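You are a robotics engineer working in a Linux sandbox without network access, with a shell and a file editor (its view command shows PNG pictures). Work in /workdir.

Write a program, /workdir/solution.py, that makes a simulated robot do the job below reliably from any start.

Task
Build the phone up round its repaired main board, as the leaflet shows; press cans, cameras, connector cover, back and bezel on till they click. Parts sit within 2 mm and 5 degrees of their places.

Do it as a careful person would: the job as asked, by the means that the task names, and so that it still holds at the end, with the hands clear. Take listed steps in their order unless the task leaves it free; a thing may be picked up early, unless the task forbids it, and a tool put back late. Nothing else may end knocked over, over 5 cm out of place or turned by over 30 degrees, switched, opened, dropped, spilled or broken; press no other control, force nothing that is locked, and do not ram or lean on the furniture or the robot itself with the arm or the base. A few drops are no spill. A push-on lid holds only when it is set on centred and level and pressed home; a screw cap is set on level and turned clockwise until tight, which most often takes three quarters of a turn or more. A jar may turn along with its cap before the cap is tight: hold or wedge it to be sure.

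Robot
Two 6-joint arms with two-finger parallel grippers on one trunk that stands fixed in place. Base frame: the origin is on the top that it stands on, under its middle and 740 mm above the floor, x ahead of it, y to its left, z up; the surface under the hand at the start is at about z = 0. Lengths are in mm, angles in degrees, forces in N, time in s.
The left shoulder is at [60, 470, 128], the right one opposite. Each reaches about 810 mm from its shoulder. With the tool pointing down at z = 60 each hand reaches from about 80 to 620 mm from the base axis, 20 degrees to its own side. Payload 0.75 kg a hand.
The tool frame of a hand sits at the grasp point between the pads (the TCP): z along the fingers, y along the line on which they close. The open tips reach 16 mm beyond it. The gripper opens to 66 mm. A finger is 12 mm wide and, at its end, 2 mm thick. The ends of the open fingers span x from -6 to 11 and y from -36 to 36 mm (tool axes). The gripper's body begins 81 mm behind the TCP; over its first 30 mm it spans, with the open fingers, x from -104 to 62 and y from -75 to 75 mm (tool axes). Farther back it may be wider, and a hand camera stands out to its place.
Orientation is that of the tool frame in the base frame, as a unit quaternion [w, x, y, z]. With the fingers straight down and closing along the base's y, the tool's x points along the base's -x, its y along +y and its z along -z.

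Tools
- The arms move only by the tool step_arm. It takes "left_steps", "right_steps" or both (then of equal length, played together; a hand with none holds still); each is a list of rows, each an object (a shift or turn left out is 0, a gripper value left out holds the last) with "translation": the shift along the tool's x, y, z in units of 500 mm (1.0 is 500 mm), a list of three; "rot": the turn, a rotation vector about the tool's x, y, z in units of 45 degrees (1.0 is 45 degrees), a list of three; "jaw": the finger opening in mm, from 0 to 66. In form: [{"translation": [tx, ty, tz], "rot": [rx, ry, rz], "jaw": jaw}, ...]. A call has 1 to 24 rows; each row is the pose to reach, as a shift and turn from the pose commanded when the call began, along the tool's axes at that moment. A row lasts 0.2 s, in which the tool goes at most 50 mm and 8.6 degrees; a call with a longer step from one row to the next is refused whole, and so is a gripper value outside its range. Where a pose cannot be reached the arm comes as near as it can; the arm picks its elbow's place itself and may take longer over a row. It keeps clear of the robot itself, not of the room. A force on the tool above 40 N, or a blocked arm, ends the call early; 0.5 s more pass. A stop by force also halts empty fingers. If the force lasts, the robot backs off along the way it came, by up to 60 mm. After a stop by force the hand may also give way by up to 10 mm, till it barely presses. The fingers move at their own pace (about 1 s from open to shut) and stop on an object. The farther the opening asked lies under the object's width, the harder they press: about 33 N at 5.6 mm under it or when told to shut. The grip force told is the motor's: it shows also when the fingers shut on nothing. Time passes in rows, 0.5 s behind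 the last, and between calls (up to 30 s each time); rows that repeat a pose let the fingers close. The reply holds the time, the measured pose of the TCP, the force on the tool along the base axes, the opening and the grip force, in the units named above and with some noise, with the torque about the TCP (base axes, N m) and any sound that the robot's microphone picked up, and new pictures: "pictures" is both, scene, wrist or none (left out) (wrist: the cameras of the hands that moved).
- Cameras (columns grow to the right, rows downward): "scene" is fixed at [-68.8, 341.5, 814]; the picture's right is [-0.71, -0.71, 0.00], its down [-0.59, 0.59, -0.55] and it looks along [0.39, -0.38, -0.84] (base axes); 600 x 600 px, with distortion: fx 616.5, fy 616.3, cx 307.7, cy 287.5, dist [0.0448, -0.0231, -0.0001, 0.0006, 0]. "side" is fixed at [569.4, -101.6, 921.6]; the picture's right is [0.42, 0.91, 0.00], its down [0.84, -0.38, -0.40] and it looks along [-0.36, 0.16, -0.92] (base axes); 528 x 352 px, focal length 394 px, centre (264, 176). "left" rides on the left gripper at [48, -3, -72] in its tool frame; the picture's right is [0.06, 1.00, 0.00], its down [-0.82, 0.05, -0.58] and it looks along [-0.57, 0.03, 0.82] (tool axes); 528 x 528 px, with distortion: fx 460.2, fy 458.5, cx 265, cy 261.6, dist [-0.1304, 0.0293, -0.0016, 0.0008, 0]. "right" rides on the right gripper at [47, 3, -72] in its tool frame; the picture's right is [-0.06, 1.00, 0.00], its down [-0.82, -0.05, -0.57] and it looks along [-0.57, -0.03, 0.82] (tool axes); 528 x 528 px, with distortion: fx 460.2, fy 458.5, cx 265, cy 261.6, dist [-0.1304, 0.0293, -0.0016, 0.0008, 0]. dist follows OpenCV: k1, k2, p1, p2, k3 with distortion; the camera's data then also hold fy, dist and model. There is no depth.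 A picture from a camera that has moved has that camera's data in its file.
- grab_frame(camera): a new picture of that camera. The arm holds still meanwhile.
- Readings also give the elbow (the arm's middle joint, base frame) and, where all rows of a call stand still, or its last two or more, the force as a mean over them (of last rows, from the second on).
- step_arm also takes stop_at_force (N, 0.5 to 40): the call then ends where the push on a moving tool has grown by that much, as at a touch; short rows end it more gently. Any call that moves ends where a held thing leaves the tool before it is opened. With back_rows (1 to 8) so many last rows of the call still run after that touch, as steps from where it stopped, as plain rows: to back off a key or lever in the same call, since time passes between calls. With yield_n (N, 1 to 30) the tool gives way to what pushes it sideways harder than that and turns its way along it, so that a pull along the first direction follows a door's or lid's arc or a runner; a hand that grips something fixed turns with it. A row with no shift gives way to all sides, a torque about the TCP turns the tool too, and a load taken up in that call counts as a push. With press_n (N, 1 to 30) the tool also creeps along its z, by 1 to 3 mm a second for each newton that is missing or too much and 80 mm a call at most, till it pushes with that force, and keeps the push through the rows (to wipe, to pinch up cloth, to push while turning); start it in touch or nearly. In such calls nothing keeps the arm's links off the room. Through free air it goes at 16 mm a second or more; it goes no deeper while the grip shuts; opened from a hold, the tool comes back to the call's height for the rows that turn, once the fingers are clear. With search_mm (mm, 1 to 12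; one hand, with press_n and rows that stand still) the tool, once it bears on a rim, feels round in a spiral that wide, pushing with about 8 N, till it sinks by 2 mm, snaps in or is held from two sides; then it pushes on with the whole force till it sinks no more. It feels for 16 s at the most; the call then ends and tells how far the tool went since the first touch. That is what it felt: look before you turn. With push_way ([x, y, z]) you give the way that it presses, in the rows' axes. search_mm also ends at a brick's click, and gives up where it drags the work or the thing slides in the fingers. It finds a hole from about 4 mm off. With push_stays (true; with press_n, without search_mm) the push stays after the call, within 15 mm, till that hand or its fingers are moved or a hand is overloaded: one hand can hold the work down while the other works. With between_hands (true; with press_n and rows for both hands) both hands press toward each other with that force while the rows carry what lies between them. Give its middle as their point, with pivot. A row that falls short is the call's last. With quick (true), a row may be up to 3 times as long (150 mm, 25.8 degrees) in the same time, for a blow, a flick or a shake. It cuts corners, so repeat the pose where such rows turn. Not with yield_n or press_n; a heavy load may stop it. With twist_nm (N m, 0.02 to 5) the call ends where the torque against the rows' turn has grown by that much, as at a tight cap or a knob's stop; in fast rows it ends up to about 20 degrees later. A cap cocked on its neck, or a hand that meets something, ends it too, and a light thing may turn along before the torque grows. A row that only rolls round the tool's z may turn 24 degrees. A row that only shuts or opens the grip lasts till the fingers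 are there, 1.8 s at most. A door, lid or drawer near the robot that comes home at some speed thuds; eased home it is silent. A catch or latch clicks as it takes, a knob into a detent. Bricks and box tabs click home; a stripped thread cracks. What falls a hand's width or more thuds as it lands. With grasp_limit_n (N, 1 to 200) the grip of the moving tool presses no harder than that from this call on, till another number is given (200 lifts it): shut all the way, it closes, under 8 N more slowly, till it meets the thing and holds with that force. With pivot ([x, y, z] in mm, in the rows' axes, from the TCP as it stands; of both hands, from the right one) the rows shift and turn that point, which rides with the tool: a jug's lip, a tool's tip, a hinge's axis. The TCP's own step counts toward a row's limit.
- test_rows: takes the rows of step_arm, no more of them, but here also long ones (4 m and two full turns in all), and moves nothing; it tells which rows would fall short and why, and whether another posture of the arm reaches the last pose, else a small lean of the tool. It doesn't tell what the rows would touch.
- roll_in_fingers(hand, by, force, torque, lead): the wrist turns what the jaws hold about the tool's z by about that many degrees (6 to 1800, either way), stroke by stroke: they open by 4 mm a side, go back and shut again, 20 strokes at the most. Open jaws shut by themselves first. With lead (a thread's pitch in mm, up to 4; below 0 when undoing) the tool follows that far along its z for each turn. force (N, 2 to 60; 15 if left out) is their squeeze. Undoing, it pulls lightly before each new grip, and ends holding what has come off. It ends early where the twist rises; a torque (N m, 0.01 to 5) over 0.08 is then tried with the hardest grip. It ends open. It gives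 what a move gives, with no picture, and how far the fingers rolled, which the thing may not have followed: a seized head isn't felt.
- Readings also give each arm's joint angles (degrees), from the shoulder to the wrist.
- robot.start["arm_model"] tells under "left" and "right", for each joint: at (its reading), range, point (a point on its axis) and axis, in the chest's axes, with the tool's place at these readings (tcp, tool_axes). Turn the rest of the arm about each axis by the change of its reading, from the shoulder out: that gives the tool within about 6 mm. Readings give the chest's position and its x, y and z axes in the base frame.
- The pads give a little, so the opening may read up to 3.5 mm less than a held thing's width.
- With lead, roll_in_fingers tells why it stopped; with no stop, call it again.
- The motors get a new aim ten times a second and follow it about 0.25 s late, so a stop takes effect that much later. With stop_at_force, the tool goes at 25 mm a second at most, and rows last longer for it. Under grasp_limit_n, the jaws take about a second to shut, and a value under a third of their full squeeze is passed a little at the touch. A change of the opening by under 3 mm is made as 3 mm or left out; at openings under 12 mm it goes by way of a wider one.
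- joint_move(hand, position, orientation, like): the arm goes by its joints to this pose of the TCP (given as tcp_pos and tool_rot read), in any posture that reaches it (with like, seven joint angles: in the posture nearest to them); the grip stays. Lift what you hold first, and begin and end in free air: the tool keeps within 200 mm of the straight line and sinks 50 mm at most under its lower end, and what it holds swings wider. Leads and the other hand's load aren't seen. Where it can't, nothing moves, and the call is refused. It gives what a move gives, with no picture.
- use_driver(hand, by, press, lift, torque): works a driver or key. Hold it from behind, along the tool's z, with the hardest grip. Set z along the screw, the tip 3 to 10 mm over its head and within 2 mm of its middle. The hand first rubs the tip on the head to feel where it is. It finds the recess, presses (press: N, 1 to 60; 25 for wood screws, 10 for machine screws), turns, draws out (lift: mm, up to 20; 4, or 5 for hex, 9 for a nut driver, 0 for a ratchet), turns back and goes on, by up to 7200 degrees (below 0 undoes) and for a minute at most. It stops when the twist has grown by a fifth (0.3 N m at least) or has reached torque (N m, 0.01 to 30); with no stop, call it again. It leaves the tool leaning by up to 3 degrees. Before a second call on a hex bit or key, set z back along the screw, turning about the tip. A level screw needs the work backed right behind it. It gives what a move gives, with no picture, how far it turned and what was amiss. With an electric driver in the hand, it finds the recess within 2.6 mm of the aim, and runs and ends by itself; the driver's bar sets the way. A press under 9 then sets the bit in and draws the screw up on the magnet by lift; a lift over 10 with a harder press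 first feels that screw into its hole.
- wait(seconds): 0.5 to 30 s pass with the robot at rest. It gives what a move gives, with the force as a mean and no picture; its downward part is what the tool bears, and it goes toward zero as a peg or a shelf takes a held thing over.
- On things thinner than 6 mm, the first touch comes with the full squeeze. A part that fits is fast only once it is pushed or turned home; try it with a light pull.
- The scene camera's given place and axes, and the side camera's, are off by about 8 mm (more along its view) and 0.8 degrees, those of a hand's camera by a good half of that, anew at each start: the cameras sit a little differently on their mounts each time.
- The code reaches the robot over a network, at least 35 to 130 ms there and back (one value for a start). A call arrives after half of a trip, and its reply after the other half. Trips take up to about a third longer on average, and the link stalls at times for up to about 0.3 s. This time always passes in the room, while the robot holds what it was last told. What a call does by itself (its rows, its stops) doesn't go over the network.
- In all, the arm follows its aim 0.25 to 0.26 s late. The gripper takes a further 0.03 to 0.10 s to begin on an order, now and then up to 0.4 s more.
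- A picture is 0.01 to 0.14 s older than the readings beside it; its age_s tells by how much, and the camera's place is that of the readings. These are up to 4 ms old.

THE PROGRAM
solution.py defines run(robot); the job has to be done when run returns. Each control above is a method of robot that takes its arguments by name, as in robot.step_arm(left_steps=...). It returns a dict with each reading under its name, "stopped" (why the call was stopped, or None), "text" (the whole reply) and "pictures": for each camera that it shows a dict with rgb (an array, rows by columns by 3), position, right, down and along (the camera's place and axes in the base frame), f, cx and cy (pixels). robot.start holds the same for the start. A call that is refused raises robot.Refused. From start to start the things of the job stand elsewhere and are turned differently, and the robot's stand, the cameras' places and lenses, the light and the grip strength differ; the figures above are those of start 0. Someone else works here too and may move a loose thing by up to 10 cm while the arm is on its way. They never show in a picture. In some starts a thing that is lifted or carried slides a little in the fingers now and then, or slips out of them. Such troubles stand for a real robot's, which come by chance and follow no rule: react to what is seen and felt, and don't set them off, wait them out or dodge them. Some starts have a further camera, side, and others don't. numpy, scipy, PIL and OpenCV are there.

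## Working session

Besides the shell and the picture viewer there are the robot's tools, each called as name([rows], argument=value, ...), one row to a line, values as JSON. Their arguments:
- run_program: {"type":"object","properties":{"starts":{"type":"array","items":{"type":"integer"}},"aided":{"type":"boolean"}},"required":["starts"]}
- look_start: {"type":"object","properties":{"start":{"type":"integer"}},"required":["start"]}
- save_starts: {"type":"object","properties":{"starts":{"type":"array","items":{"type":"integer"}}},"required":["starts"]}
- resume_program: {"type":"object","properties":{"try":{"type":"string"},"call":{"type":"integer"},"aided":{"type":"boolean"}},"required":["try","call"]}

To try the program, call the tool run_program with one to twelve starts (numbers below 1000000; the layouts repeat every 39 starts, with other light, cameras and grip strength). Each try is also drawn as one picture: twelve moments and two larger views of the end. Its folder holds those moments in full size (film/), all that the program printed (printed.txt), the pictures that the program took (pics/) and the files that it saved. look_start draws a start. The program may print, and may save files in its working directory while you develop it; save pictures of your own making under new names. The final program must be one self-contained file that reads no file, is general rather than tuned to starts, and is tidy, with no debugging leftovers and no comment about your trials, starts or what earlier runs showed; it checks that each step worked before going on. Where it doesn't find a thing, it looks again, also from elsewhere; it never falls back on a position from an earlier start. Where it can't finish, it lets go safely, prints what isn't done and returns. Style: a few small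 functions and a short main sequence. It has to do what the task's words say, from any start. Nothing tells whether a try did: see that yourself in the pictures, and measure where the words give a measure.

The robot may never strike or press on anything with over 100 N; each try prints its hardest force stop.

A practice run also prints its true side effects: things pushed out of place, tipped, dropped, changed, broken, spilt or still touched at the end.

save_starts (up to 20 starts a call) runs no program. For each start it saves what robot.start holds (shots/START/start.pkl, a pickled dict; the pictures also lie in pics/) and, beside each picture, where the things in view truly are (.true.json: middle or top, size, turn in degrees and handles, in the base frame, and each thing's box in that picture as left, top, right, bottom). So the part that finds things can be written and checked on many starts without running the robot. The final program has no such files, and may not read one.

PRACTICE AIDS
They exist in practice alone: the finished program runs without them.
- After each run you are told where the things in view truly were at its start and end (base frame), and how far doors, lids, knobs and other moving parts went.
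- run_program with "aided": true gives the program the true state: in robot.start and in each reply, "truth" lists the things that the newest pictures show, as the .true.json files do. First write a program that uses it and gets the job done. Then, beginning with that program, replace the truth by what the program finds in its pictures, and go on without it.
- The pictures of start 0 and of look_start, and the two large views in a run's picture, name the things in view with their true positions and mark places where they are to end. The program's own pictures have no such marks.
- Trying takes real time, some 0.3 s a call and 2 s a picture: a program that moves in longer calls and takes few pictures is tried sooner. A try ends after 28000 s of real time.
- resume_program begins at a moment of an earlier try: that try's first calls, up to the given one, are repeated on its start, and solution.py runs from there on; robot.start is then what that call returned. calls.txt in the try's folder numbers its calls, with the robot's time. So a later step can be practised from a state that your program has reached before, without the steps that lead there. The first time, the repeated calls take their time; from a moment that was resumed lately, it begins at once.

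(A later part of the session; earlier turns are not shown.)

```bash
cd /workdir; cat src/60_bench.py src/65_find.py src/35_models.py
```

```text
# ---------------------------------------------------------------- the bench

SEEN = .45  # the share of a thing's edges that must meet the picture
# The middle of the stretch of table that is searched for each, at the height of what shows of it.
BASES = {"jig": (300, 0, 22), "left mat": (300, 200, 10), "right mat": (300, -200, 10)}
# Spreads of a pose: along x, y and z, then about them.
ROUGH = 40, 40, .3, .05, .05, 10
LAID = .7, .7, .1, .3, .3, 1.5
STIRRED = .2, .2, 0, 0, 0, .2


def facing(yaw, pitch=0):
    """Fingers down, turned about the vertical and leaning about the line on which they close."""
    return turn("z", yaw) @ turn("y", pitch) @ DOWN


class Bench:
    """The arms and all that is known of the things before them."""

    def __init__(self, robot):
        self.robot, self.world, self.bodies = robot, World(), {}
        self.arms = {side: Arm(robot, self.world, side) for side in SIGN}
        self.arm, self.view = self.arms["left"], None  # the one at work, and its newest picture
        self.fast = set()  # the parts that have been pushed home
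        self.tried = []  # the unusual grips that have been used
        self.add("jig", JIG, None, np.eye(4), np.zeros(6))
        self.add("frame", FRAME, "jig", np.eye(4), (.4, .4, .1, .1, .1, .3))
        for side, (_, rests) in RESTS.items():
            self.add(side + " mat", MATS[side], None, np.eye(4), np.zeros(6))
            for name, rest in rests.items():
                self.add(name, BODIES[name], side + " mat", flat(*rest[:2], REST_TOP), LAID)

    def add(self, name, body, parent, T, spread):
        self.bodies[name] = body
        self.world.put(name, parent, T, spread)

    def use(self, arm):
        """Work with this arm from now on, with the other out of its way."""
        if arm is not self.arm:
            self.arm.park()
        self.arm = arm
        return arm

    def nearest(self, point):
        return min(self.arms.values(), key=lambda arm: norm(arm.shoulder - point[:2]))

    def under(self, name):
        """The things on which this one rests, from the bottom up, and itself."""
        return [other for other, _ in self.world.chain(name)[1:]]

    def sunk(self, points, but):
        """How deep each point lies in the things on the bench, apart from one."""
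        depth = -points[:, 2]
        for name in self.bodies.keys() - self.upon(but):
            body, local = self.bodies[name], carry(inv(self.world.at(name)), points)
            depth = np.maximum(depth, body.tops[body.at(local[:, :2])] - local[:, 2])
        return depth

    def upon(self, name):
        """This thing and all that it carries."""
        return [other for other in self.bodies if name in dict(self.world.chain(other))]

    def fit(self, name, T=None, doubt=None):
        """Fit a thing to the newest picture, by default from where it is thought to be."""
        camera = self.arm.camera
        scene = {other: (body, self.world.at(other, camera)) for other, body in self.bodies.items()}
        if T is None:
            T, doubt = scene[name][1], self.world.doubt(name, camera)
        scene.update({other: (self.bodies[other], T @ self.world.at(other, name)) for other in self.upon(name)})
        fits = [self.view.edges(self.bodies[name], T, scene.values(), gleam).fit(T, doubt) for gleam in GLEAMS]
        return max(fits, key=lambda fit: np.nan_to_num(fit.share))

    def refit(self, name, rough, spread):
        """Fit a thing from a rough pose in the base frame."""
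        first = self.fit(name, inv(self.world.at(self.arm.camera)) @ rough, np.diag(np.square(spread)))
        return self.fit(name, first.pose, np.diag(np.square(spread) / 16))

    def look(self, *names):
        """Correct the poses of these things by a new picture. Tells which of them were seen, and how well."""
        self.view, seen = self.arm.see(), {}
        for name in names:
            fit = self.fit(name)
            if self.world.parent[name] == self.arm.tips and fit.share < .8:
                fit = self.follow_slide(name, fit)
            if fit.share > SEEN:
                self.world.correct(name, self.arm.camera, fit)
                seen[name] = fit.share
        return seen

    def check(self, name, spread):
        """Make sure that a thing lies where it is thought to, within about this spread."""
        for below in self.under(name)[1:-1]:
            self.world.loosen(below, STIRRED)
        self.world.loosen(name, spread)
        if name not in self.look(*self.under(name)):
            raise Trouble(f"the {name} is not where it should be")

    def follow_slide(self, name, fit):
        """A held part may have slid down between the fingers."""
        camera, slide = self.arm.camera, np.array([.2, .2, 1.5, 2, 2, .5])
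        slid = self.fit(name, self.world.at(name, camera), self.world.doubt(name, camera) + np.diag(slide ** 2))
        if slid.share > max(fit.share + .15, SEEN) and slid.move[2] < -.6:
            self.world.loosen(name, slide)
            return slid
        return fit

    def pattern(self, name):
        return plan_of([(self.bodies[other], self.world.at(other, name)) for other in self.upon(name)])

    def overlook(self):
        """Rough places of the jig and the mats, from the scene camera; an arm may hide one in either picture."""
        views = [View(reply["pictures"]["scene"]) for reply in (self.robot.start, self.robot.grab_frame(camera="scene"))]
        for name, middle in BASES.items():
            found = best_of(find for view in views for find in view.spot(view.given, self.pattern(name), middle, 220))
            self.world.put(name, None, level(found), ROUGH)

    def vantages(self, point, distance):
        """Turn the camera on a point, from one side after another."""
        for yaw in np.array([55, 18, 88]) * SIGN[self.arm.side]:
            for pitch in 10, 0, -10, -20, -30:
                rot = facing(yaw, pitch)
                q = self.arm.angles(pose(point - rot @ (np.array([-.33, 0, .94]) * distance - (-45, 0, 89)), rot))
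                if q is not None and q[2] > 42:
                    self.arm.swing(q)
                    yield
                    break

    def recognise(self, name, middle):
        """The best fit of the jig or a mat round a point in a new picture, if there is any."""
        self.view = self.arm.see()
        finds = ranked(self.view.spot(self.world.at(self.arm.camera), self.pattern(name), middle, 120))[:3]
        fits = [(score, self.refit(name, level(found), (5, 5, 10, 3, 3, 3))) for score, found in finds]
        return best_of([(0, None), *((score + fit.share, fit) for score, fit in fits if fit.share > SEEN)])

    def survey(self, name):
        """Find the jig or a mat with the hand's camera: round its rough place, else in its stretch of table."""
        world, camera = self.world, self.arm.camera
        for middle in carry(world.at(name), (0, 0, BASES[name][2])), np.array(BASES[name]):
            for _ in self.vantages(middle, 260):
                if fit := self.recognise(name, middle):
                    miss = untwist(inv(fit.pose) @ world.at(name, camera))
                    if miss @ solve(world.doubt(name, camera) + np.eye(6), miss) > 16:
                        world.put(name, None, level(world.at(camera) @ fit.pose), ROUGH)
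                    return world.correct(name, camera, fit)
        raise Trouble(f"the {name} was not found")

    def recheck(self, name):
        """Search for the jig or a mat if it no longer shows in its place, though a fallen part may just hide it."""
        if not any(self.look(name) for _ in self.vantages(self.world.at(name)[:3, 3], 260)):
            with suppress(Trouble):
                self.survey(name)

    def get_to_know(self):
        """Find everything, and learn how each arm truly stands to it."""
        for arm in self.arms.values():
            arm.swing(PARKED)
        self.overlook()
        for side in "right", "left":
            arm = self.use(self.arms[side])
            self.survey(side + " mat")
            arm.grip(30)
            if not any(arm.see_fingers(arm.picture()) for _ in self.vantages(self.world.at(side + " mat")[:3, 3], 260)):
                raise Trouble("the fingers were not made out")
            arm.grip(WIDE)
            self.survey("jig")
            self.check("frame", STIRRED)


# ---------------------------------------------------------------- looking for a part that has got away

SURE = .58  # the share of its edges that must meet the picture


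def grain(plan):
    """How strong the edge at each cell is and which way it runs, whichever of its sides is the lighter."""
    dx, dy = (cv2.Sobel(np.sqrt(plan), -1, *axis) / 8 for axis in ((1, 0), (0, 1)))
    return np.dstack([(dx * dx - dy * dy).sum(2), (2 * dx * dy).sum(2)]) / (dx * dx + dy * dy + .07).sum(2)[..., None]


def lookalikes(view, camera, body, middle, last):
    """Flat poses round a point at which the picture has a body's edges and colours, each with its likeness.

    Of turns that look alike, the one nearest to its last pose wins."""
    cell = np.clip(body.half.min() / 12, .55, 2)
    size = fft.next_fast_len(int((220 + 2 * norm(body.half)) / cell), True)
    grid = lattice(np.full(2, size), cell) + np.float32(middle)
    stamp = lattice(np.full(2, 2 * int(norm(body.half) / cell) + 1), cell)
    uv = view.pixels(carry(inv(camera), grid))
    plan = view.sample(uv, cell)

    def spectrum(*layers):
        return fft.rfft2(np.float32(np.dstack(layers)).transpose(2, 0, 1), (size, size))
    picture = spectrum(grain(plan) * view.shows(uv)[..., None], tints(plan), np.square(tints(plan)).sum(2))
    likeness = []
    for yaw in range(0, 360, 6):
        shape = body.at(carry(flat(yaw=-yaw), stamp)[..., :2])
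        painted = cv2.GaussianBlur(np.float32(np.where(shape[..., None], body.colours[shape], TABLE)), (0, 0), .8)
        lines, colours, area = grain(painted), tints(painted), (shape[..., None] > 0) / (shape > 0).sum()
        both = picture * spectrum(lines / norm(lines, axis=2).sum(), -2 * colours * area, area).conj()
        unlike = fft.irfft2(both[2:].sum(0), (size, size)) + (np.square(colours) * area).sum()
        likeness.append(fft.irfft2(both[:2].sum(0), (size, size)) - .5 * np.sqrt(unlike.clip(0))
                        + .05 * np.cos(np.radians(yaw - yaw_of(last))))
    likeness = np.float32(likeness)[:, :-len(stamp), :-len(stamp)]
    best, grid = likeness.max(0), grid[len(stamp) // 2:, len(stamp) // 2:]
    return [(best[i, j], flat(*grid[i, j], 6 * likeness[:, i, j].argmax()))
            for i, j in np.argwhere(best == cv2.dilate(best, np.ones((13, 13))))]


def resting(bench, name, T):
    """The pose in which a part, at this place and turn, lies on what is under it."""
    body = BODIES[name]
    foot = lattice(((2 * body.half - 3) / 1.3 + 1).astype(int), 1.3).reshape(-1, 3)
    foot = foot[body.at(foot[:, :2]) > 0]
    a, b, z = linprog((0, 0, 1), -(foot + (0, 0, 1)), -bench.sunk(carry(level(T), foot), name),
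                      bounds=[(-.8, .8), (-.8, .8), (0, None)]).x
    return level(T) @ pose((0, 0, z), Rotation.align_vectors([(-a, -b, 1)], [(0, 0, 1)])[0].as_matrix())


def lying(T):
    """The spread of a fallen part's pose; a slanting one is less sure."""
    slant = min(tilt_of(T), 10)
    return 1.5 + slant / 5, 1.5 + slant / 5, .5 + slant / 5, 2 + slant / 2, 2 + slant / 2, 5


def sightings(bench, name, middle, last):
    """Poses, best first, at which the newest picture may show a part lying round a point."""
    body, camera, scored = BODIES[name], bench.world.at(bench.arm.camera), []
    finds = [find for height in (8, 28) for find in lookalikes(bench.view, camera, body, (*middle[:2], height), last)]
    for likeness, T in ranked(finds)[:8]:
        ray = (T - camera)[:3, 3]
        for _ in range(3):
            T = flat(*ray * (resting(bench, name, T)[2, 3] + body.tops[1] - T[2, 3]) / ray[2]) @ T
        T = resting(bench, name, T)
        fit = bench.refit(name, T, lying(T))
        if fit.share > SURE:
            scored.append((fit.share + likeness, camera @ fit.pose))
    return [T for _, T in ranked(scored)]


def confirm(bench, part, T):
    """Whether closer looks from two sides bear out that a part lies at this pose; if so, it is noted there."""
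    world, name, votes = bench.world, part.name, 0
    ground = min(("frame", "left mat", "right mat"), key=lambda other: norm((world.at(other) - T)[:2, 3]))
    world.put(name, ground, inv(world.at(ground)) @ T, lying(T))
    for _ in bench.vantages(T[:3, 3], 135 + part.body.half.max()):
        votes += 1 if bench.look(*bench.under(name)).get(name, 0) > part.sure else -1
        if abs(votes) == 2:
            break
    rest = resting(bench, name, world.at(name))
    if tilt_of(rest) < 1 and norm(gap(world.at(name), rest)[2:5] / (1.5, 4, 4)) < 1:
        world.put(name, ground, inv(world.at(ground)) @ rest, LAID)
    return votes > 0


def find(bench, part):
    """Look for a part where it was last known, then round there, then all over the bench."""
    world, last = bench.world, bench.world.at(part.name)
    bench.use(bench.nearest(last[:3, 3]))
    if world.parent[part.name] and confirm(bench, part, last):
        return
    for T in last, *(world.at(base) for base in sorted(BASES, key=lambda base: norm(world.at(base) - last))):
        bench.use(bench.nearest(T[:3, 3]))
        for _ in bench.vantages((*T[:2, 3], 8), 210):
            bench.look(*BASES)
            if any(confirm(bench, part, seen) for seen in sightings(bench, part.name, T[:3, 3], last)[:2]):
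                return
    raise Hopeless(f"the {part.name} was not found")
# ---------------------------------------------------------------- the kit (mm; y runs to the phone's top)

TABLE, MAT, PINK, WHITE = (90, 115, 95), (200, 195, 180), (185, 112, 122), (232, 230, 222)
STEEL, SHINY, TIN, FLOOR = (140, 140, 142), (185, 183, 178), (140, 140, 135), (92, 96, 100)
DARK, BLACK, GREY, LENS = (42, 42, 42), (22, 22, 22), (80, 80, 82), (30, 35, 65)
BLUE, NAVY, TEAL, CYAN = (45, 60, 175), (35, 58, 90), (40, 80, 88), (50, 138, 143)
GOLD, ORANGE, RED, GREEN = (190, 140, 40), (205, 125, 40), (200, 45, 50), (85, 130, 95)
METALS = STEEL, SHINY, TIN, GOLD
GLEAMS = 1, 1.35, 1.8  # how much brighter metal may look, where it mirrors the light
BOTH = (-1, 1)


def box(w, h, top, colour, x=0, y=0, r=0):
    return x, y, w, h, r, top, colour


def disc(d, top, colour, x=0, y=0):
    return x, y, d, d, d / 2, top, colour


JIG = Body(0, [
    box(111.7, 195.7, 8, STEEL, r=8), box(51, 128, 22, BLACK),
    *[disc(7.2, 9.8, SHINY, 46 * u, 86 * v) for u in BOTH for v in BOTH],
    *[box(7, 13.5, 24.7, BLUE, 36.2 * u, y, .8) for u in BOTH for y in (62, -12)],
    *[box(35.5, 9.2, 26.2, BLUE, 0, 79.2 * v, .8) for v in BOTH]])
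FRAME = Body(22.5, [
    box(63.5, 147.3, 31.4, TEAL, r=5.4), box(57.5, 141.3, 25.1, FLOOR, r=3.3),
    *[box(21.8, 9, 27.3, DARK, 18 * u, 66.2) for u in BOTH], box(57.5, 1.5, 27.3, DARK, y=61.9),
    *[box(57.5, 1.5, top, DARK, y=y) for y, top in ((20.8, 30.3), (-33.7, 30.2), (-50.5, 27.3))],
    *[box(1.4, 54.5, 30.3, DARK, 28.2 * u, -6.45) for u in BOTH], box(1.5, 20, 27.3, DARK, -5.25, -60.7),
    disc(14.3, 26.4, DARK, -17, -42.1), disc(10.5, 25.1, FLOOR, -17, -42.1),
    box(22.6, 15.3, 27.7, SHINY, 16.3, -42.2)])
SHAPES = {
    "main board": [
        box(56.7, 38, 1.5, NAVY, r=2), box(7.1, 11.2, 4.7, GREY, 21.5, 12.5, .5),
        box(15, 15, 1.9, SHINY, -19, 8.9), box(13.2, 13.2, 1.6, NAVY, -19, 8.9),
        box(12.5, 12.5, 1.9, SHINY, -19, -8.1), box(10.7, 10.7, 1.6, NAVY, -19, -8.1),
        box(6.4, 2.2, 1.8, GOLD, -19, 8.9), box(5.1, 2.2, 1.8, GOLD, -19, -8.1),
        box(17.9, 20, 2.1, SHINY, 1, 5), box(15.6, 17.6, 2, DARK, 1, 5),
        box(9.9, 11.9, 2.1, SHINY, 20, -4), box(7.6, 9.6, 2, DARK, 20, -4),
        box(17.8, 4.9, 2.1, GOLD, 1, -13.5), box(15.6, 2.6, 2, DARK, 1, -13.5)],
    "large can": [box(19.9, 22, 2.4, TIN), *[disc(1, 2.4, DARK, 5 * u, 6 * v) for u in BOTH for v in BOTH]],
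    "small can": [box(11.8, 14, 2.4, TIN), disc(1, 2.4, DARK)],
    "large camera": [box(12.4, 12.4, 3.6, DARK), box(12.2, 12.2, 3.8, TIN), disc(9.4, 4.1, DARK)],
    "small camera": [box(10, 10, 3.3, DARK), box(9.8, 9.8, 3.5, GOLD), disc(7.5, 3.9, DARK)],
    "connector cover": [box(20, 6.9, 2.2, ORANGE)],
    "coin motor": [disc(9.7, 3.5, TIN), disc(7.1, 3.6, RED)],
    "earpiece": [box(12.7, 6.8, 3.8, SHINY), box(9.5, 3.5, 3.9, DARK)],
    "charging board": [box(32.5, 18.7, .9, GREEN, r=2.2), box(8.5, 6.8, 3.5, SHINY, -11, -5.2, 1),
                       box(11.1, 4, 1.2, DARK, 7, 4.1)],
    "loudspeaker": [box(21.9, 18.5, 4.7, DARK, r=2.8), box(15.1, 11.2, 4.9, TIN), box(11, 7, 5, GREY)],
    "battery": [box(53, 51.5, 4.1, WHITE, r=1.5), box(52.7, 7.7, 4.1, GOLD, y=21.6)],
    "coil plate": [box(53.7, 51.8, .7, DARK, r=1), disc(43.6, .9, ORANGE), disc(19.7, .9, DARK)],
    "SIM carrier": [box(23.2, 13, 1.4, TIN, -1, r=2), box(12.4, 9, 1.5, WHITE, -1), box(7.9, 6.3, 1.5, GOLD, -1.6),
                    box(2.4, 14.9, 2.2, TEAL, 11.3)],
    "back": [box(60.3, 144.4, 1, CYAN, r=5), disc(8.8, 1, DARK, -19, 50.3), disc(7, 1, DARK, -19, 33.3)],
    "bezel": [box(16.8, 32.9, 2.1, BLACK, r=2.6), disc(12.2, 2.4, TIN, y=8.5), disc(9.7, 2.4, LENS, y=8.5),
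              disc(9, 2.4, TIN, y=-8.5), disc(6.5, 2.4, LENS, y=-8.5)]}
# Per hand: the width of its mat, and for each part its place on the mat and the size of its rest.
RESTS = {
    "left": (169.9, {
        "main board": (-35, -85, 41, 18), "earpiece": (48, 35, 7.8, 15.8), "coin motor": (45, -85, 15.9, 6.8),
        "loudspeaker": (-40, 90, 27.9, 9.9), "charging board": (30, 90, 39.9, 9.9),
        "large can": (-45, -20, 27.9, 10.8), "small can": (0, -20, 19.8, 7.9),
        "connector cover": (48, -20, 8.8, 15.8), "large camera": (-45, 35, 17.8, 7.8),
        "small camera": (0, 35, 15.8, 6.8)}),
    "right": (189.9, {
        "back": (45, -30, 30, 100), "battery": (-50, -80, 31, 31), "coil plate": (-50, 0, 31, 31),
        "SIM carrier": (-62, 85, 14.8, 21.8), "bezel": (10, 90, 8.9, 39.8)})}
REST_TOP = 13
MATS = {side: Body(0, [box(width, 249.9, 5, MAT, r=6.3),
                       *[box(w, h, REST_TOP, PINK, x, y, .5) for x, y, w, h in rests.values()]])
        for side, (width, rests) in RESTS.items()}
BODIES = {name: Body(0, shapes) for name, shapes in SHAPES.items()}
```

```bash
cd /workdir; cat dev/log.py dev/e26.py dev/e33.py dev/e30.py; cat dev/sim1.py
```

```text
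import pickle, time, os, copy
np.set_printoptions(precision=2,suppress=True,linewidth=200)
LOG=[]; SHOTS=[0]
def dump(): pickle.dump(LOG, open('log.pkl','wb')); pickle.dump(LOOKS, open('looks.pkl','wb'))
def _draw(view,edges,fit,tag):
    if not hasattr(view,'canvas'):
        view.canvas=cv2.resize(np.clip(255*(view.rgb.clip(0)/255.)**0.65,0,255).astype(np.uint8),None,fx=2,fy=2,interpolation=cv2.INTER_CUBIC); SHOTS[0]+=1; view.no=SHOTS[0]
    if len(edges.points)>1:
        uv,n,_=edges.project(fit.pose); d,w=edges.offsets(uv,n,2.5)
        for p,dd,ww in zip(uv,d,w):
            q=tuple(np.round((p+.5)*2-.5).astype(int)); col=(0,255,0) if ww>.1 and abs(dd)<.6 else (255,255,0) if ww>.1 and abs(dd)<1.2 else (255,0,0)
            cv2.rectangle(view.canvas,q,(q[0]+1,q[1]+1),col,-1)
    cv2.imwrite('v%03d.jpg'%view.no,view.canvas[::-1,::-1,::-1],[1,88])
_efit=Edges.fit; TAG=['fingers']; LOOKS=[]; PICS=[0]
def _report(f,t):
    _draw(f.edges.view,f.edges,f,TAG[0])
    print('  v%03d %-16s n%4d share %.2f'%(f.edges.view.no,TAG[0],len(f.edges.points),f.share),f.move,'sd',np.sqrt(np.diag(f.doubt))[[0,1,2,5]],'%.1fs'%t,'g%d'%f.k)
KK=[0]
def _fit(self,T,doubt):
    f=_efit(self,T,doubt); f.edges=self; f.doubt=doubt; f.k=KK[0]; KK[0]+=1
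    if TAG[0]=='fingers': _report(f,0)
    return f
Edges.fit=_fit
_bfit=Bench.fit
def _bf(self,name,*a):
    view,arm=self.view,self.arm; TAG[0]=name; KK[0]=0; t=time.process_time(); f=_bfit(self,name,*a); _report(f,time.process_time()-t); TAG[0]='fingers'
    LOOKS.append(dict(no=view.no,pic=view.pic,side=arm.side,name=name,scene={o:self.world.at(o,arm.camera) for o in self.bodies},doubt=f.doubt,pose=f.pose,share=f.share,clear=cv2.imencode('.png',view.clear)[1],camera=self.world.at(arm.camera),tips=self.world.at(arm.tips,arm.camera),opening=arm.opening))
    return f
Bench.fit=_bf
_pic=Arm.picture
def _pc(self):
    v=_pic(self); PICS[0]+=1; v.pic=PICS[0]; return v
Arm.picture=_pc
def snap(b,arm,tag=''):
    v=arm.see(); _draw(v,Edges(v,np.eye(4),np.zeros((0,3)),np.zeros((0,3)),None),None,tag); print('  v%03d snap'%v.no,tag)
    LOOKS.append(dict(no=v.no,pic=v.pic,name=tag,scene={o:b.world.at(o,arm.camera) for o in b.bodies},camera=b.world.at(arm.camera)))
_settle=Arm.settle
def _st(self,goal,*a,**k):
    t=self.reply['clock']; m0=gap(self.world.at(self.tips),goal); r=_settle(self,goal,*a,**k)
    print('  settle','%.0fs'%(self.reply['clock']-t),m0,'->',gap(self.world.at(self.tips),goal)); return r
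Arm.settle=_st
_take=Arm.take; CALLS=[0]
def _tk(self,reply):
    _take(self,reply)
    known=('clock','left','right','chest','stops so far','stopped')
    extra=[l for l in reply.get('text','').split('\n') if not l.startswith(known)]
    if extra or reply.get('stopped'): print('  !! t=%.1f'%reply['clock'],(reply.get('stopped') or '')[:90],extra)
_arr=Arm.arrive
def _ar(self,aim,reply):
    try: _arr(self,aim,reply)
    finally: LOG.append(dict(t=reply['clock'],side=self.side,q=self.q,aim=aim,tips=self.world.at(self.tips),F=reply[self.side+'_force'],M=reply[self.side+'_moment'],o=self.opening,gf=reply[self.side+'_gripper_force']))
Arm.arrive=_ar
Arm.take=_tk
def keep(b,tag):
    r=b.robot; b.robot=None
    for a in b.arms.values(): a.robot=None
    pickle.dump((b.world.__dict__,{s:{k:v for k,v in a.__dict__.items() if k!='world'} for s,a in b.arms.items()}),open(f'state_{tag}.pkl','wb'))
    b.robot=r
    for a in b.arms.values(): a.robot=r
    print('== kept',tag,'at t=',max(a.reply['clock'] for a in b.arms.values()))
def quiet(run):
    import io,contextlib,traceback
    def go(robot):
        buf=open('full.txt','w')
        with contextlib.redirect_stdout(buf):
            try: run(robot)
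            except Exception: traceback.print_exc(file=buf)
        buf.close(); dump()
        print(''.join(l for l in open('full.txt') if not l.startswith(('  v','  settle','==','  ok','  !!'))))
    return go

def now(b): return max(a.reply['clock'] for a in b.arms.values())
def _wrap(fn,after):
    f=globals()[fn]
    def g(b,*a,**k):
        print('== %s t=%.0f'%(fn,now(b)),getattr(a[0],'name',a[0]),b.arm.side)
        r=f(b,*a,**k); after(b,r,*a); return r
    globals()[fn]=g
def _a_pick(b,r,part,grip): print('  ok held',part.name,b.arm.opening,untwist(b.world.at(b.arm.tips,part.name))[:3],'tilt %.0f'%(180-tilt_of(b.world.at(b.arm.tips))))
def _a_pinch(b,r,part,grip):
    if not r: print('regrip',part.name,b.arm.opening,gap(grip,b.world.at(b.arm.tips,part.name))[:3])
def _a_place(b,r,part,host,seat): print('  ok' if seated(b.world,part) else 'BAD','placed',part.name,'on',host,untwist(inv(seat)@b.world.at(part.name,host)))
def _a_press(b,r,part): print('  ok' if part.name in b.fast else 'BAD','pressed',part.name,b.arm.side,PUSH,offset(b.world,part))
def _a_push(b,r,part): print('  ok' if part.name in b.fast else 'BAD','pushed',offset(b.world,part))
def _a_choose(b,r,part):
    if abs(r[1][2,3]+5*-abs(r[1][2,0])-part.body.tops[1]+part.depth)>.3 or r[0].side!=part.side: print('grip',part.name,r[0].side,r[1][:3,3],'yaw %.0f lean %.0f'%(yaw_of(r[1]),180-tilt_of(r[1])),r[2][0])
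def _a_drag(b,r,part): print('  ok' if seated(b.world,part) else 'BAD','dragged',part.name,b.arm.side,offset(b.world,part))
def _a_confirm(b,r,part,T): name=part.name; print('confirm',name,r,T[:3,3].round(),'->',b.world.at(name)[:3,3].round(1),'tilt %.0f t=%.0f'%(tilt_of(b.world.at(name)),now(b)))
for _n,_f in dict(pick=_a_pick,pinch=_a_pinch,place=_a_place,press=_a_press,push_in=_a_push,choose_grip=_a_choose,confirm=_a_confirm,drag=_a_drag,slide_in=lambda *a:0,recover=lambda *a:0).items(): _wrap(_n,_f)
_push=Arm.push; PUSH=[0,0,0]
def _ps(self,q,force):
    at=self.reached(q); _push(self,q,force); print('  v push',force,gap(at,self.world.at(self.tips))[:3],self.reply[self.side+'_force'])
    if norm(force): PUSH[:]=int(norm(force)),int(q[2]),int(round(180-tilt_of(at)))
Arm.push=_ps
_fs=Bench.follow_slide
def _fs2(self,name,fit):
    r=_fs(self,name,fit)
    if r is not fit: print('  ok slid',name,r.move)
    return r
Bench.follow_slide=_fs2
run=quiet(run)
PARTS=[p for p in PARTS if p.name in ('battery','coil plate','back')]
KEY={'battery':'battery','coil plate':'coil','SIM carrier':'sim card','back':'phone back','bezel':'bezel'}
def true(b,name):
    r=b.robot.grab_frame(camera='scene')
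    return [(t['centre'],t['yaw'],t['tilt']) for t in r.get('truth',[]) if KEY[name] in t['name']]
def _a_drag2(f):
    def g(b,part):
        o=offset(b.world,part); t=now(b); f(b,part); print('drag',part.name,b.arm.side,o,'->',offset(b.world,part),'t=%.0f-%.0f'%(t,now(b)))
    return g
drag=_a_drag2(drag)
_install=install; RNG=[0]
def install(b,part):
    g=RNG[0]
    if part.name!='battery':
        a=g.uniform(0,6.28); r=g.uniform(2.5,11); d=flat(r*np.cos(a),r*np.sin(a),0,g.uniform(-3,3))
        arm,grip,_=choose_grip(b,part); b.use(arm); pick(b,part,grip)
        try: place(b,part,part.host,pose(part.seat)@d@flat(z=1.2 if part.name!='back' else .2))
        except Trouble as e: print(e); recover(b,part)
        print('SET',part.name,untwist(d),offset(b.world,part),true(b,part.name))
    _install(b,part); print('DONE',part.name,'t=%.0f'%now(b),true(b,part.name))
_run=run
def run(robot):
    RNG[0]=np.random.default_rng(int(abs(sum(robot.start['left_tcp_pos']))*10)+int(robot.start['pictures']['scene']['rgb'].sum()))
    _run(robot)
run=quiet(run)
PARTS=[p for p in PARTS if p.name in ('battery','coil plate','SIM carrier','back','bezel')]
DROPS={'battery':1,'coil plate':3,'SIM carrier':1,'back':2,'bezel':1}
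KEY={'battery':'battery','coil plate':'coil','SIM carrier':'sim card','back':'phone back','bezel':'bezel','main board':'repaired','large can':'large shield','small can':'small shield','large camera':'large camera','small camera':'small camera','connector cover':'connector cover','coin motor':'coin','earpiece':'earpiece','charging board':'charging board','loudspeaker':'loudspeaker'}
RNG=[None]
def true(b,name):
    r=b.robot.grab_frame(camera='scene')
    return [(t['centre'],t['yaw'],t['tilt']) for t in r.get('truth',[]) if KEY[name] in t['name']]
def drop(b,part):
    if DROPS.get(part.name,0)<=0: return
    DROPS[part.name]-=1; arm=b.arm; w=b.world; g=RNG[0]
    here=w.at(arm.tips); there=w.at(part.host)@pose(part.seat)@w.at(arm.tips,part.name)
    f=g.uniform(.1,.95); mid=shifted(here,gap(here,there)*f); mid[2,3]=CRUISE+g.uniform(0,6)
    tilted=mid@twist(np.r_[0,0,0,g.uniform(-12,12),g.uniform(-8,8),0])
    if arm.angles(tilted) is not None: mid=tilted
    arm.go(above(here,max(CRUISE-here[2,3],0)),mid,pace=20)
    arm.grip(arm.opening+5); arm.grip(0,6)
    print('DROP',part.name,'%.2f t=%.0f'%(f,now(b)),true(b,part.name))
    raise Trouble('dropped')
_place,_slide=place,slide_in
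def place(b,part,host,seat):
    drop(b,part); _place(b,part,host,seat)
def slide_in(b,part):
    drop(b,part); _slide(b,part)
_install=install
def install(b,part):
    try: _install(b,part); print('DONE',part.name,'t=%.0f'%now(b))
    except (Hopeless,Trouble) as e:
        print('FAILED',part.name,e,true(b,part.name))
        if part.name in ('battery','back','main board'): raise
        b.world.put(part.name,None,flat(900,900),np.zeros(6))
_inst2=install
def install(b,part):
    left=DROPS.get(part.name,0); _inst2(b,part)
_run=run
def run(robot):
    RNG[0]=np.random.default_rng(int(abs(sum(robot.start['left_tcp_pos']))*10)+int(robot.start['pictures']['scene']['rgb'].sum()))
    _run(robot)
run=quiet(run)
exec(open('/workdir/dev/head.py').read())
run=sys.argv[1]; t0,t1=map(float,sys.argv[2:4])
L=pickle.load(open(sorted(glob.glob(f'/workdir/runs/*{run}'))[-1]+'/log.pkl','rb'))
for l in L:
    if t0<l['t']<t1: print('%.1f'%l['t'],l['tips'][:3,3],'aim-q',l['aim']-l['q'],'q',l['q'][[0,1,2,4]],np.array(l['F']),l['o'])
```

```bash
cd /workdir; cp -r src src_v6pre; for d in runs/044_*; do echo "#### $d"; grep -E "^(SET|drag|DONE|BAD|grip|back|coil|Not|The)" $d/full.txt | cut -c1-220; done; cat dev/st3.py
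```

```text
#### runs/044_start2
DONE battery t=108 [([302.0, -50.0, 27.0], -90.0, 0)]
BAD placed coil plate on battery [ 0.04 -0.02  0.66  0.18 -1.31 -0.15]
SET coil plate [ 5.32  3.61  0.    0.    0.   -2.92] [ 5.37  3.59  1.86  0.15 -1.31 -3.07] [([305.0, -56.0, 32.0], -93.0, 2)]
BAD dragged coil plate right [ 2.42  3.34  1.13  0.75 -0.44 -2.46]
drag coil plate right [ 5.37  3.59  1.86  0.15 -1.31 -3.07] -> [ 2.42  3.34  1.13  0.75 -0.44 -2.46] t=160-210
drag coil plate right [ 2.42  3.34  1.13  0.75 -0.44 -2.46] -> [ 0.91  0.95  0.5   1.62 -0.55 -2.  ] t=210-244
DONE coil plate t=244 [([303.0, -51.0, 31.0], -92.0, 2)]
BAD placed back on frame [-0.15  0.08  0.72  0.04  0.23  0.15]
SET back [ 9.84 -4.03  0.    0.    0.   -0.4 ] [ 9.69 -3.95  0.92  0.04  0.23 -0.25] [([304.0, -59.0, 33.0], -90.0, 0)]
drag back right [ 9.69 -3.95  0.92  0.04  0.23 -0.25] -> [ 0.17 -0.01  0.92  0.04  0.48  0.51] t=299-338
BAD pressed back right [20, 79, 0] [ 0.37  0.04  1.06  0.14  0.14 -0.01]
BAD pressed back right [24, 79, 0] [ 0.78 -0.25  1.23  0.08 -0.52 -0.35]
BAD pressed back right [20, 79, 1] [ 0.81 -0.37  1.3   0.01 -0.68 -0.35]
grip back right [ 0.    0.   -0.71] yaw -90 lean 0 frame
back: stopped in row 5 (right hand): the held thing left the tool
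BAD pressed back right [24, 80, 1] [ 0.12 -0.76  0.63  0.18 -0.05 -0.03]
BAD pressed back right [20, 79, 0] [-0.21 -0.65  0.79  0.32 -0.54 -0.17]
BAD pressed back right [24, 80, 1] [-0.28 -0.56  0.86  0.33 -0.95 -0.19]
grip back right [ 0.   28.88 -0.28] yaw -90 lean 0 frame
back: stopped in row 6 (right hand): the held thing left the tool
grip back left [ -0.   -28.88  -1.96] yaw -90 lean 8 frame
BAD pressed back right [20, 79, 0] [-0.75 -0.17 -0.33 -1.19 -0.34  0.49]
BAD pressed back right [20, 79, 1] [-1.17 -0.25 -0.49 -1.14 -0.86  0.34]
BAD pressed back right [16, 79, 0] [-1.19 -0.19 -0.46 -1.71 -0.03  0.31]
grip back left [ -0.   -54.15  -0.74] yaw -90 lean 4 frame
BAD pressed back right [16, 79, 1] [-1.05  0.34 -0.4  -0.96 -0.87  0.4 ]
BAD pressed back right [24, 79, 0] [-0.59 -0.18 -0.28 -1.69  0.02  0.33]
Not done, as the back would not go in: back
#### runs/044_start21
DONE battery t=127 [([352.0, 0.0, 27.0], -90.0, 0)]
BAD placed coil plate on battery [ 0.02  0.13  0.73  1.    2.57 -0.44]
SET coil plate [-3.75  2.49  0.    0.    0.   -2.84] [-3.73  2.62  1.93  1.06  2.54 -3.28] [([354.0, 4.0, 32.0], -94.0, 4)]
BAD dragged coil plate left [-0.84  1.78  0.83  1.31  1.12 -1.71]
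drag coil plate left [-3.73  2.62  1.93  1.06  2.54 -3.28] -> [-0.84  1.78  0.83  1.31  1.12 -1.71] t=188-247
BAD dragged coil plate left [-0.75  1.54  0.44  1.24 -0.35 -0.99]
drag coil plate left [-0.84  1.78  0.83  1.31  1.12 -1.71] -> [-0.75  1.54  0.44  1.24 -0.35 -0.99] t=247-289
drag coil plate left [-0.75  1.54  0.44  1.24 -0.35 -0.99] -> [-0.13 -0.14 -0.58 -0.19 -0.31 -0.89] t=289-331
DONE coil plate t=331 [([351.0, 0.0, 30.0], -91.0, 0)]
BAD placed back on frame [ 0.22 -0.4   0.74  0.06  0.02 -0.09]
SET back [-2.6   2.43  0.    0.    0.   -1.73] [-2.4   2.02  0.94  0.06  0.01 -1.82] [([360.0, 3.0, 33.0], -92.0, 0)]
drag back left [-2.4   2.02  0.94  0.06  0.01 -1.82] -> [ 0.42 -0.27  0.75  0.08 -0.3  -2.59] t=395-443
back: stopped in row 3 (left hand): the force on the tool passed its limit at 40 N (the readings are from after the stop)
BAD pressed back left [24, 50, 0] [-0.13  0.1   0.58 -0.13 -0.42 -2.18]
back: stopped in row 3 (left hand): the force on the tool passed its limit at 40 N (the readings are from after the stop)
grip back left [0.   0.   0.36] yaw -90 lean 4 frame
back: stopped in row 6 (left hand): the held thing left the tool
back: stopped in row 3 (left hand): the force on the tool passed its limit at 40 N (the readings are from after the stop)
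back: stopped in row 4 (left hand): the force on the tool passed its limit at 40 N (the readings are from after the stop)
BAD pressed back left [20, 51, 0] [ 0.54 -0.41 -0.03  0.77  1.49 -1.22]
grip back left [ 0.   54.15  1.44] yaw -90 lean 12 frame
back: stopped in row 8 (left hand): the held thing left the tool
BAD pressed back left [24, 51, 0] [ 0.58 -0.62 -0.64  1.66  1.81 -2.36]
BAD pressed back left [20, 51, 0] [ 1.11 -0.31 -0.41  1.62  2.17 -2.48]
BAD pressed back left [20, 50, 0] [ 0.85 -0.41 -0.47  1.28  1.55 -2.45]
grip back left [ 0.   54.15 -0.19] yaw -90 lean 12 frame
BAD pressed back left [20, 50, 0] [ 0.66 -0.68 -0.7   1.45  0.68  1.53]
BAD pressed back left [28, 51, 0] [ 1.11 -0.52 -0.83  1.51  0.92  1.17]
DONE back t=1281 [([358.0, 0.0, 32.0], -90.0, 0)]
The phone is built up.
#### runs/044_start25
DONE battery t=113 [([351.0, 0.0, 27.0], -90.0, 0)]
BAD placed coil plate on battery [-0.39  0.08  0.99 -0.01 -1.36  0.28]
SET coil plate [4.41 3.2  0.   0.   0.   2.11] [ 4.02  3.26  2.19  0.01 -1.36  2.39] [([355.0, -4.0, 32.0], -88.0, 1)]
BAD dragged coil plate right [2.57 4.22 1.42 0.13 0.06 1.05]
drag coil plate right [ 4.02  3.26  2.19  0.01 -1.36  2.39] -> [2.57 4.22 1.42 0.13 0.06 1.05] t=179-224
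BAD dragged coil plate right [-0.21  1.74  0.52  1.51  0.23  0.81]
drag coil plate right [2.57 4.22 1.42 0.13 0.06 1.05] -> [-0.21  1.74  0.52  1.51  0.23  0.81] t=224-270
drag coil plate left [-0.21  1.74  0.52  1.51  0.23  0.81] -> [ 0.3   0.26 -0.19 -0.1   0.03 -0.17] t=270-326
DONE coil plate t=326 [([352.0, -1.0, 30.0], -90.0, 0)]
BAD placed back on frame [-0.01 -0.26  0.62 -0.35 -0.57 -0.  ]
SET back [ 3.82 -0.98  0.    0.    0.    3.  ] [ 3.82 -1.24  0.82 -0.33 -0.58  2.99] [([357.0, -4.0, 33.0], -87.0, 1)]
drag back right [ 3.82 -1.24  0.82 -0.33 -0.58  2.99] -> [-0.36  0.34  1.13  0.27 -0.02  2.82] t=400-438
back: stopped in row 3 (left hand): the force on the tool passed its limit at 40 N (the readings are from after the stop)
BAD pressed back left [28, 49, 0] [-0.34 -0.59  0.62  0.04 -0.45  1.99]
back: stopped in row 3 (left hand): the force on the tool passed its limit at 40 N (the readings are from after the stop)
grip back left [0.   0.   0.36] yaw -90 lean 4 frame
DONE back t=714 [([358.0, 0.0, 32.0], -90.0, 0)]
The phone is built up.
#### runs/044_start3
DONE battery t=101 [([302.0, -50.0, 27.0], -90.0, 0)]
BAD placed coil plate on battery [ 0.23  0.12  0.66  1.32 -2.87 -0.05]
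SET coil plate [3.35 2.43 0.   0.   0.   2.8 ] [ 3.58  2.56  1.86  1.39 -2.84  2.75] [([304.0, -54.0, 32.0], -87.0, 4)]
BAD dragged coil plate right [ 0.09  2.25  1.17  1.59 -1.11  1.91]
drag coil plate right [ 3.58  2.56  1.86  1.39 -2.84  2.75] -> [ 0.09  2.25  1.17  1.59 -1.11  1.91] t=160-208
drag coil plate right [ 0.09  2.25  1.17  1.59 -1.11  1.91] -> [-0.55  1.3   0.58  1.24  0.26  1.35] t=208-251
DONE coil plate t=251 [([303.0, -49.0, 30.0], -89.0, 2)]
BAD placed back on frame [ 0.25 -0.04  0.82 -0.02  0.29 -0.13]
SET back [ 2.12 -1.33  0.    0.    0.   -0.09] [ 2.38 -1.36  1.02 -0.02  0.29 -0.22] [([307.0, -52.0, 33.0], -90.0, 0)]
drag back right [ 2.38 -1.36  1.02 -0.02  0.29 -0.22] -> [-0.23 -0.16  0.75  0.44  0.18 -0.21] t=309-356
BAD pressed back right [16, 79, 1] [ 0.31 -0.59  1.08 -0.09  0.79 -0.12]
BAD pressed back right [24, 79, 0] [ 0.06 -1.    1.01  0.22 -0.27 -0.02]
BAD pressed back right [20, 79, 0] [ 0.08 -0.96  1.11  0.08 -0.48 -0.01]
grip back right [ 0.    0.   -0.64] yaw -90 lean 0 frame
BAD pressed back right [24, 79, 0] [-0.04 -0.73  0.95  0.19 -0.18  0.16]
BAD pressed back right [20, 79, 0] [ 0.21 -0.71  1.02  0.11 -0.35  0.18]
BAD pressed back right [20, 79, 0] [ 0.03 -0.68  1.16  0.2  -0.7   0.04]
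grip back right [ 0.   28.88 -0.66] yaw -90 lean 0 frame
back: stopped in row 6 (right hand): the held thing left the tool
grip back right [ -0.   -54.15  -5.28] yaw -90 lean 0 frame
back: stopped in row 3 (right hand): the force on the tool passed its limit at 40 N (the readings are from after the stop)
BAD pressed back right [24, 79, 0] [-0.55 -0.21  0.31 -0.77 -0.97 -0.03]
BAD pressed back right [20, 79, 1] [-0.49 -0.16  0.23 -0.65 -0.75  0.28]
grip back right [ -0.   -28.88   0.11] yaw -90 lean 0 frame
back: stopped in row 6 (right hand): the held thing left the tool
BAD pressed back right [32, 79, 0] [-0.86 -1.02 -0.41 -0.98 -1.15 -1.94]
back: stopped in row 3 (right hand): the force on the tool passed its limit at 40 N (the readings are from after the stop)
Not done, as the back would not go in: back
#### runs/044_start6
DONE battery t=100 [([302.0, -50.0, 27.0], -90.0, 0)]
BAD placed coil plate on battery [ 0.23  0.35  0.84  0.27  1.16 -0.29]
SET coil plate [-6.37 -6.85  0.    0.    0.    2.29] [-6.15 -6.49  2.04  0.25  1.17  2.01] [([295.0, -44.0, 32.0], -88.0, 2)]
BAD dragged coil plate right [-0.86 -4.38  0.36 -1.17  0.12 -0.09]
drag coil plate right [-6.15 -6.49  2.04  0.25  1.17  2.01] -> [-0.86 -4.38  0.36 -1.17  0.12 -0.09] t=157-207
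drag coil plate right [-0.86 -4.38  0.36 -1.17  0.12 -0.09] -> [-0.5  -0.4  -0.32  0.37 -0.2   0.03] t=207-254
DONE coil plate t=254 [([301.0, -50.0, 30.0], -90.0, 0)]
BAD placed back on frame [ 0.45 -0.16  0.65 -0.04  0.21 -0.16]
SET back [10.02 -2.34  0.    0.    0.   -2.86] [10.46 -2.52  0.85 -0.04  0.21 -3.02] [([305.0, -60.0, 33.0], -93.0, 0)]
BAD dragged back right [ 3.03 -0.45  0.38 -0.07 -0.54 -2.6 ]
drag back right [10.46 -2.52  0.85 -0.04  0.21 -3.02] -> [ 3.03 -0.45  0.38 -0.07 -0.54 -2.6 ] t=307-353
drag back right [ 3.03 -0.45  0.38 -0.07 -0.54 -2.6 ] -> [ 0.27  0.01  0.83  0.01  0.36 -3.42] t=353-392
BAD pressed back right [28, 79, 1] [ 0.27 -0.43  1.08 -0.06 -0.03 -3.51]
back: stopped in row 3 (right hand): the force on the tool passed its limit at 40 N (the readings are from after the stop)
back: stopped in row 3 (right hand): the force on the tool passed its limit at 40 N (the readings are from after the stop)
grip back right [0. 0. 0.] yaw -90 lean 0 frame
back: stopped in row 6 (right hand): the held thing left the tool
back: stopped in row 3 (right hand): the force on the tool passed its limit at 40 N (the readings are from after the stop)
BAD pressed back right [28, 79, 1] [ 0.17 -0.16  0.37  0.39  0.06 -1.37]
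BAD pressed back right [24, 79, 1] [ 0.21 -0.35  0.64  0.41  0.01 -1.33]
grip back right [ 0.   28.88 -0.6 ] yaw -90 lean 0 frame
DONE back t=858 [([308.0, -50.0, 32.0], -90.0, 0)]
The phone is built up.
#### runs/044_start7
DONE battery t=108 [([352.0, -50.0, 27.0], -90.0, 0)]
BAD placed coil plate on battery [-0.04 -0.07  0.44 -0.78  1.44 -0.38]
SET coil plate [-2.16 -2.02  0.    0.    0.    2.77] [-2.19 -2.09  1.64 -0.81  1.42  2.39] [([350.0, -48.0, 31.0], -88.0, 2)]
BAD dragged coil plate right [-2.12 -1.83  0.92 -0.93  1.46  1.91]
drag coil plate right [-2.19 -2.09  1.64 -0.81  1.42  2.39] -> [-2.12 -1.83  0.92 -0.93  1.46  1.91] t=162-208
drag coil plate right [-2.12 -1.83  0.92 -0.93  1.46  1.91] -> [-0.77 -0.6  -0.17 -0.24 -0.36  0.15] t=208-251
DONE coil plate t=251 [([351.0, -49.0, 30.0], -90.0, 0)]
BAD placed back on frame [-0.05 -0.08  0.29  0.39 -1.01 -0.01]
SET back [9.79 0.92 0.   0.   0.   2.82] [ 9.74  0.83  0.49  0.41 -1.    2.81] [([359.0, -59.0, 33.0], -87.0, 1)]
drag back right [ 9.74  0.83  0.49  0.41 -1.    2.81] -> [0.25 0.81 0.66 0.14 0.54 4.09] t=308-357
BAD pressed back right [24, 67, 0] [0.54 0.39 0.79 0.18 0.28 4.4 ]
back: stopped in row 3 (right hand): the force on the tool passed its limit at 40 N (the readings are from after the stop)
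back: stopped in row 3 (right hand): the force on the tool passed its limit at 40 N (the readings are from after the stop)
grip back right [0. 0. 0.] yaw -90 lean 0 frame
back: stopped in row 6 (right hand): the held thing left the tool
BAD pressed back right [24, 67, 1] [-0.31  0.63  0.38  0.06  0.51  4.32]
back: stopped in row 3 (right hand): the force on the tool passed its limit at 40 N (the readings are from after the stop)
BAD pressed back right [24, 67, 0] [0.13 0.17 0.33 0.03 0.37 4.32]
grip back right [ 0.   28.88  0.07] yaw -90 lean 0 frame
back: stopped in row 6 (right hand): the held thing left the tool
grip back left [ -0.   -28.88  -1.35] yaw -90 lean 16 frame
DONE back t=927 [([358.0, -50.0, 32.0], -90.0, 0)]
The phone is built up.
from head import *
import re,collections
D=collections.defaultdict(list); P=collections.defaultdict(list)
for f in sorted(sum([glob.glob(f'/workdir/runs/{r}_*/full.txt') for r in sys.argv[1:]],[])):
    last=None
    for l in open(f):
        m=re.search(r'placed (.*) on (frame|main board|battery|back) \[(.*)\]',l)
        if m:
            v=np.array(m[3].split(),float); h=BODIES[m[1]].half-1; c=np.array([(u*h[0],w*h[1],0) for u in (-1,1) for w in (-1,1)])
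            d=carry(twist(v),c)-c; D[m[1]].append([norm(v[:2]),norm(d[:,:2],axis=1).max(),v[2],d[:,2].max(),np.abs(v[3:5]).max(),abs(v[5])])
        m=re.search(r'v push \[(.*?)\] \[(.*?)\] \[(.*?)\]',l)
        if m and float(m[1].split()[2])!=0: prev=last; last=norm(np.array(m[3].replace(',',' ').split(),float))
        m=re.search(r'ok pressed (.*) (left|right) \[(\d+)',l)
        if m: P[m[1]].append((int(m[3]),round(prev)))
for n,d in D.items():
    d=np.array(d); print('%-16s'%n,len(d),'median',np.median(d,0),'max',d.max(0),'lift top3',np.sort(d[:,3])[-3:])
for n,p in P.items(): print(n,sorted(p)[-8:],'max reading before click',max(x[1] for x in p))
```

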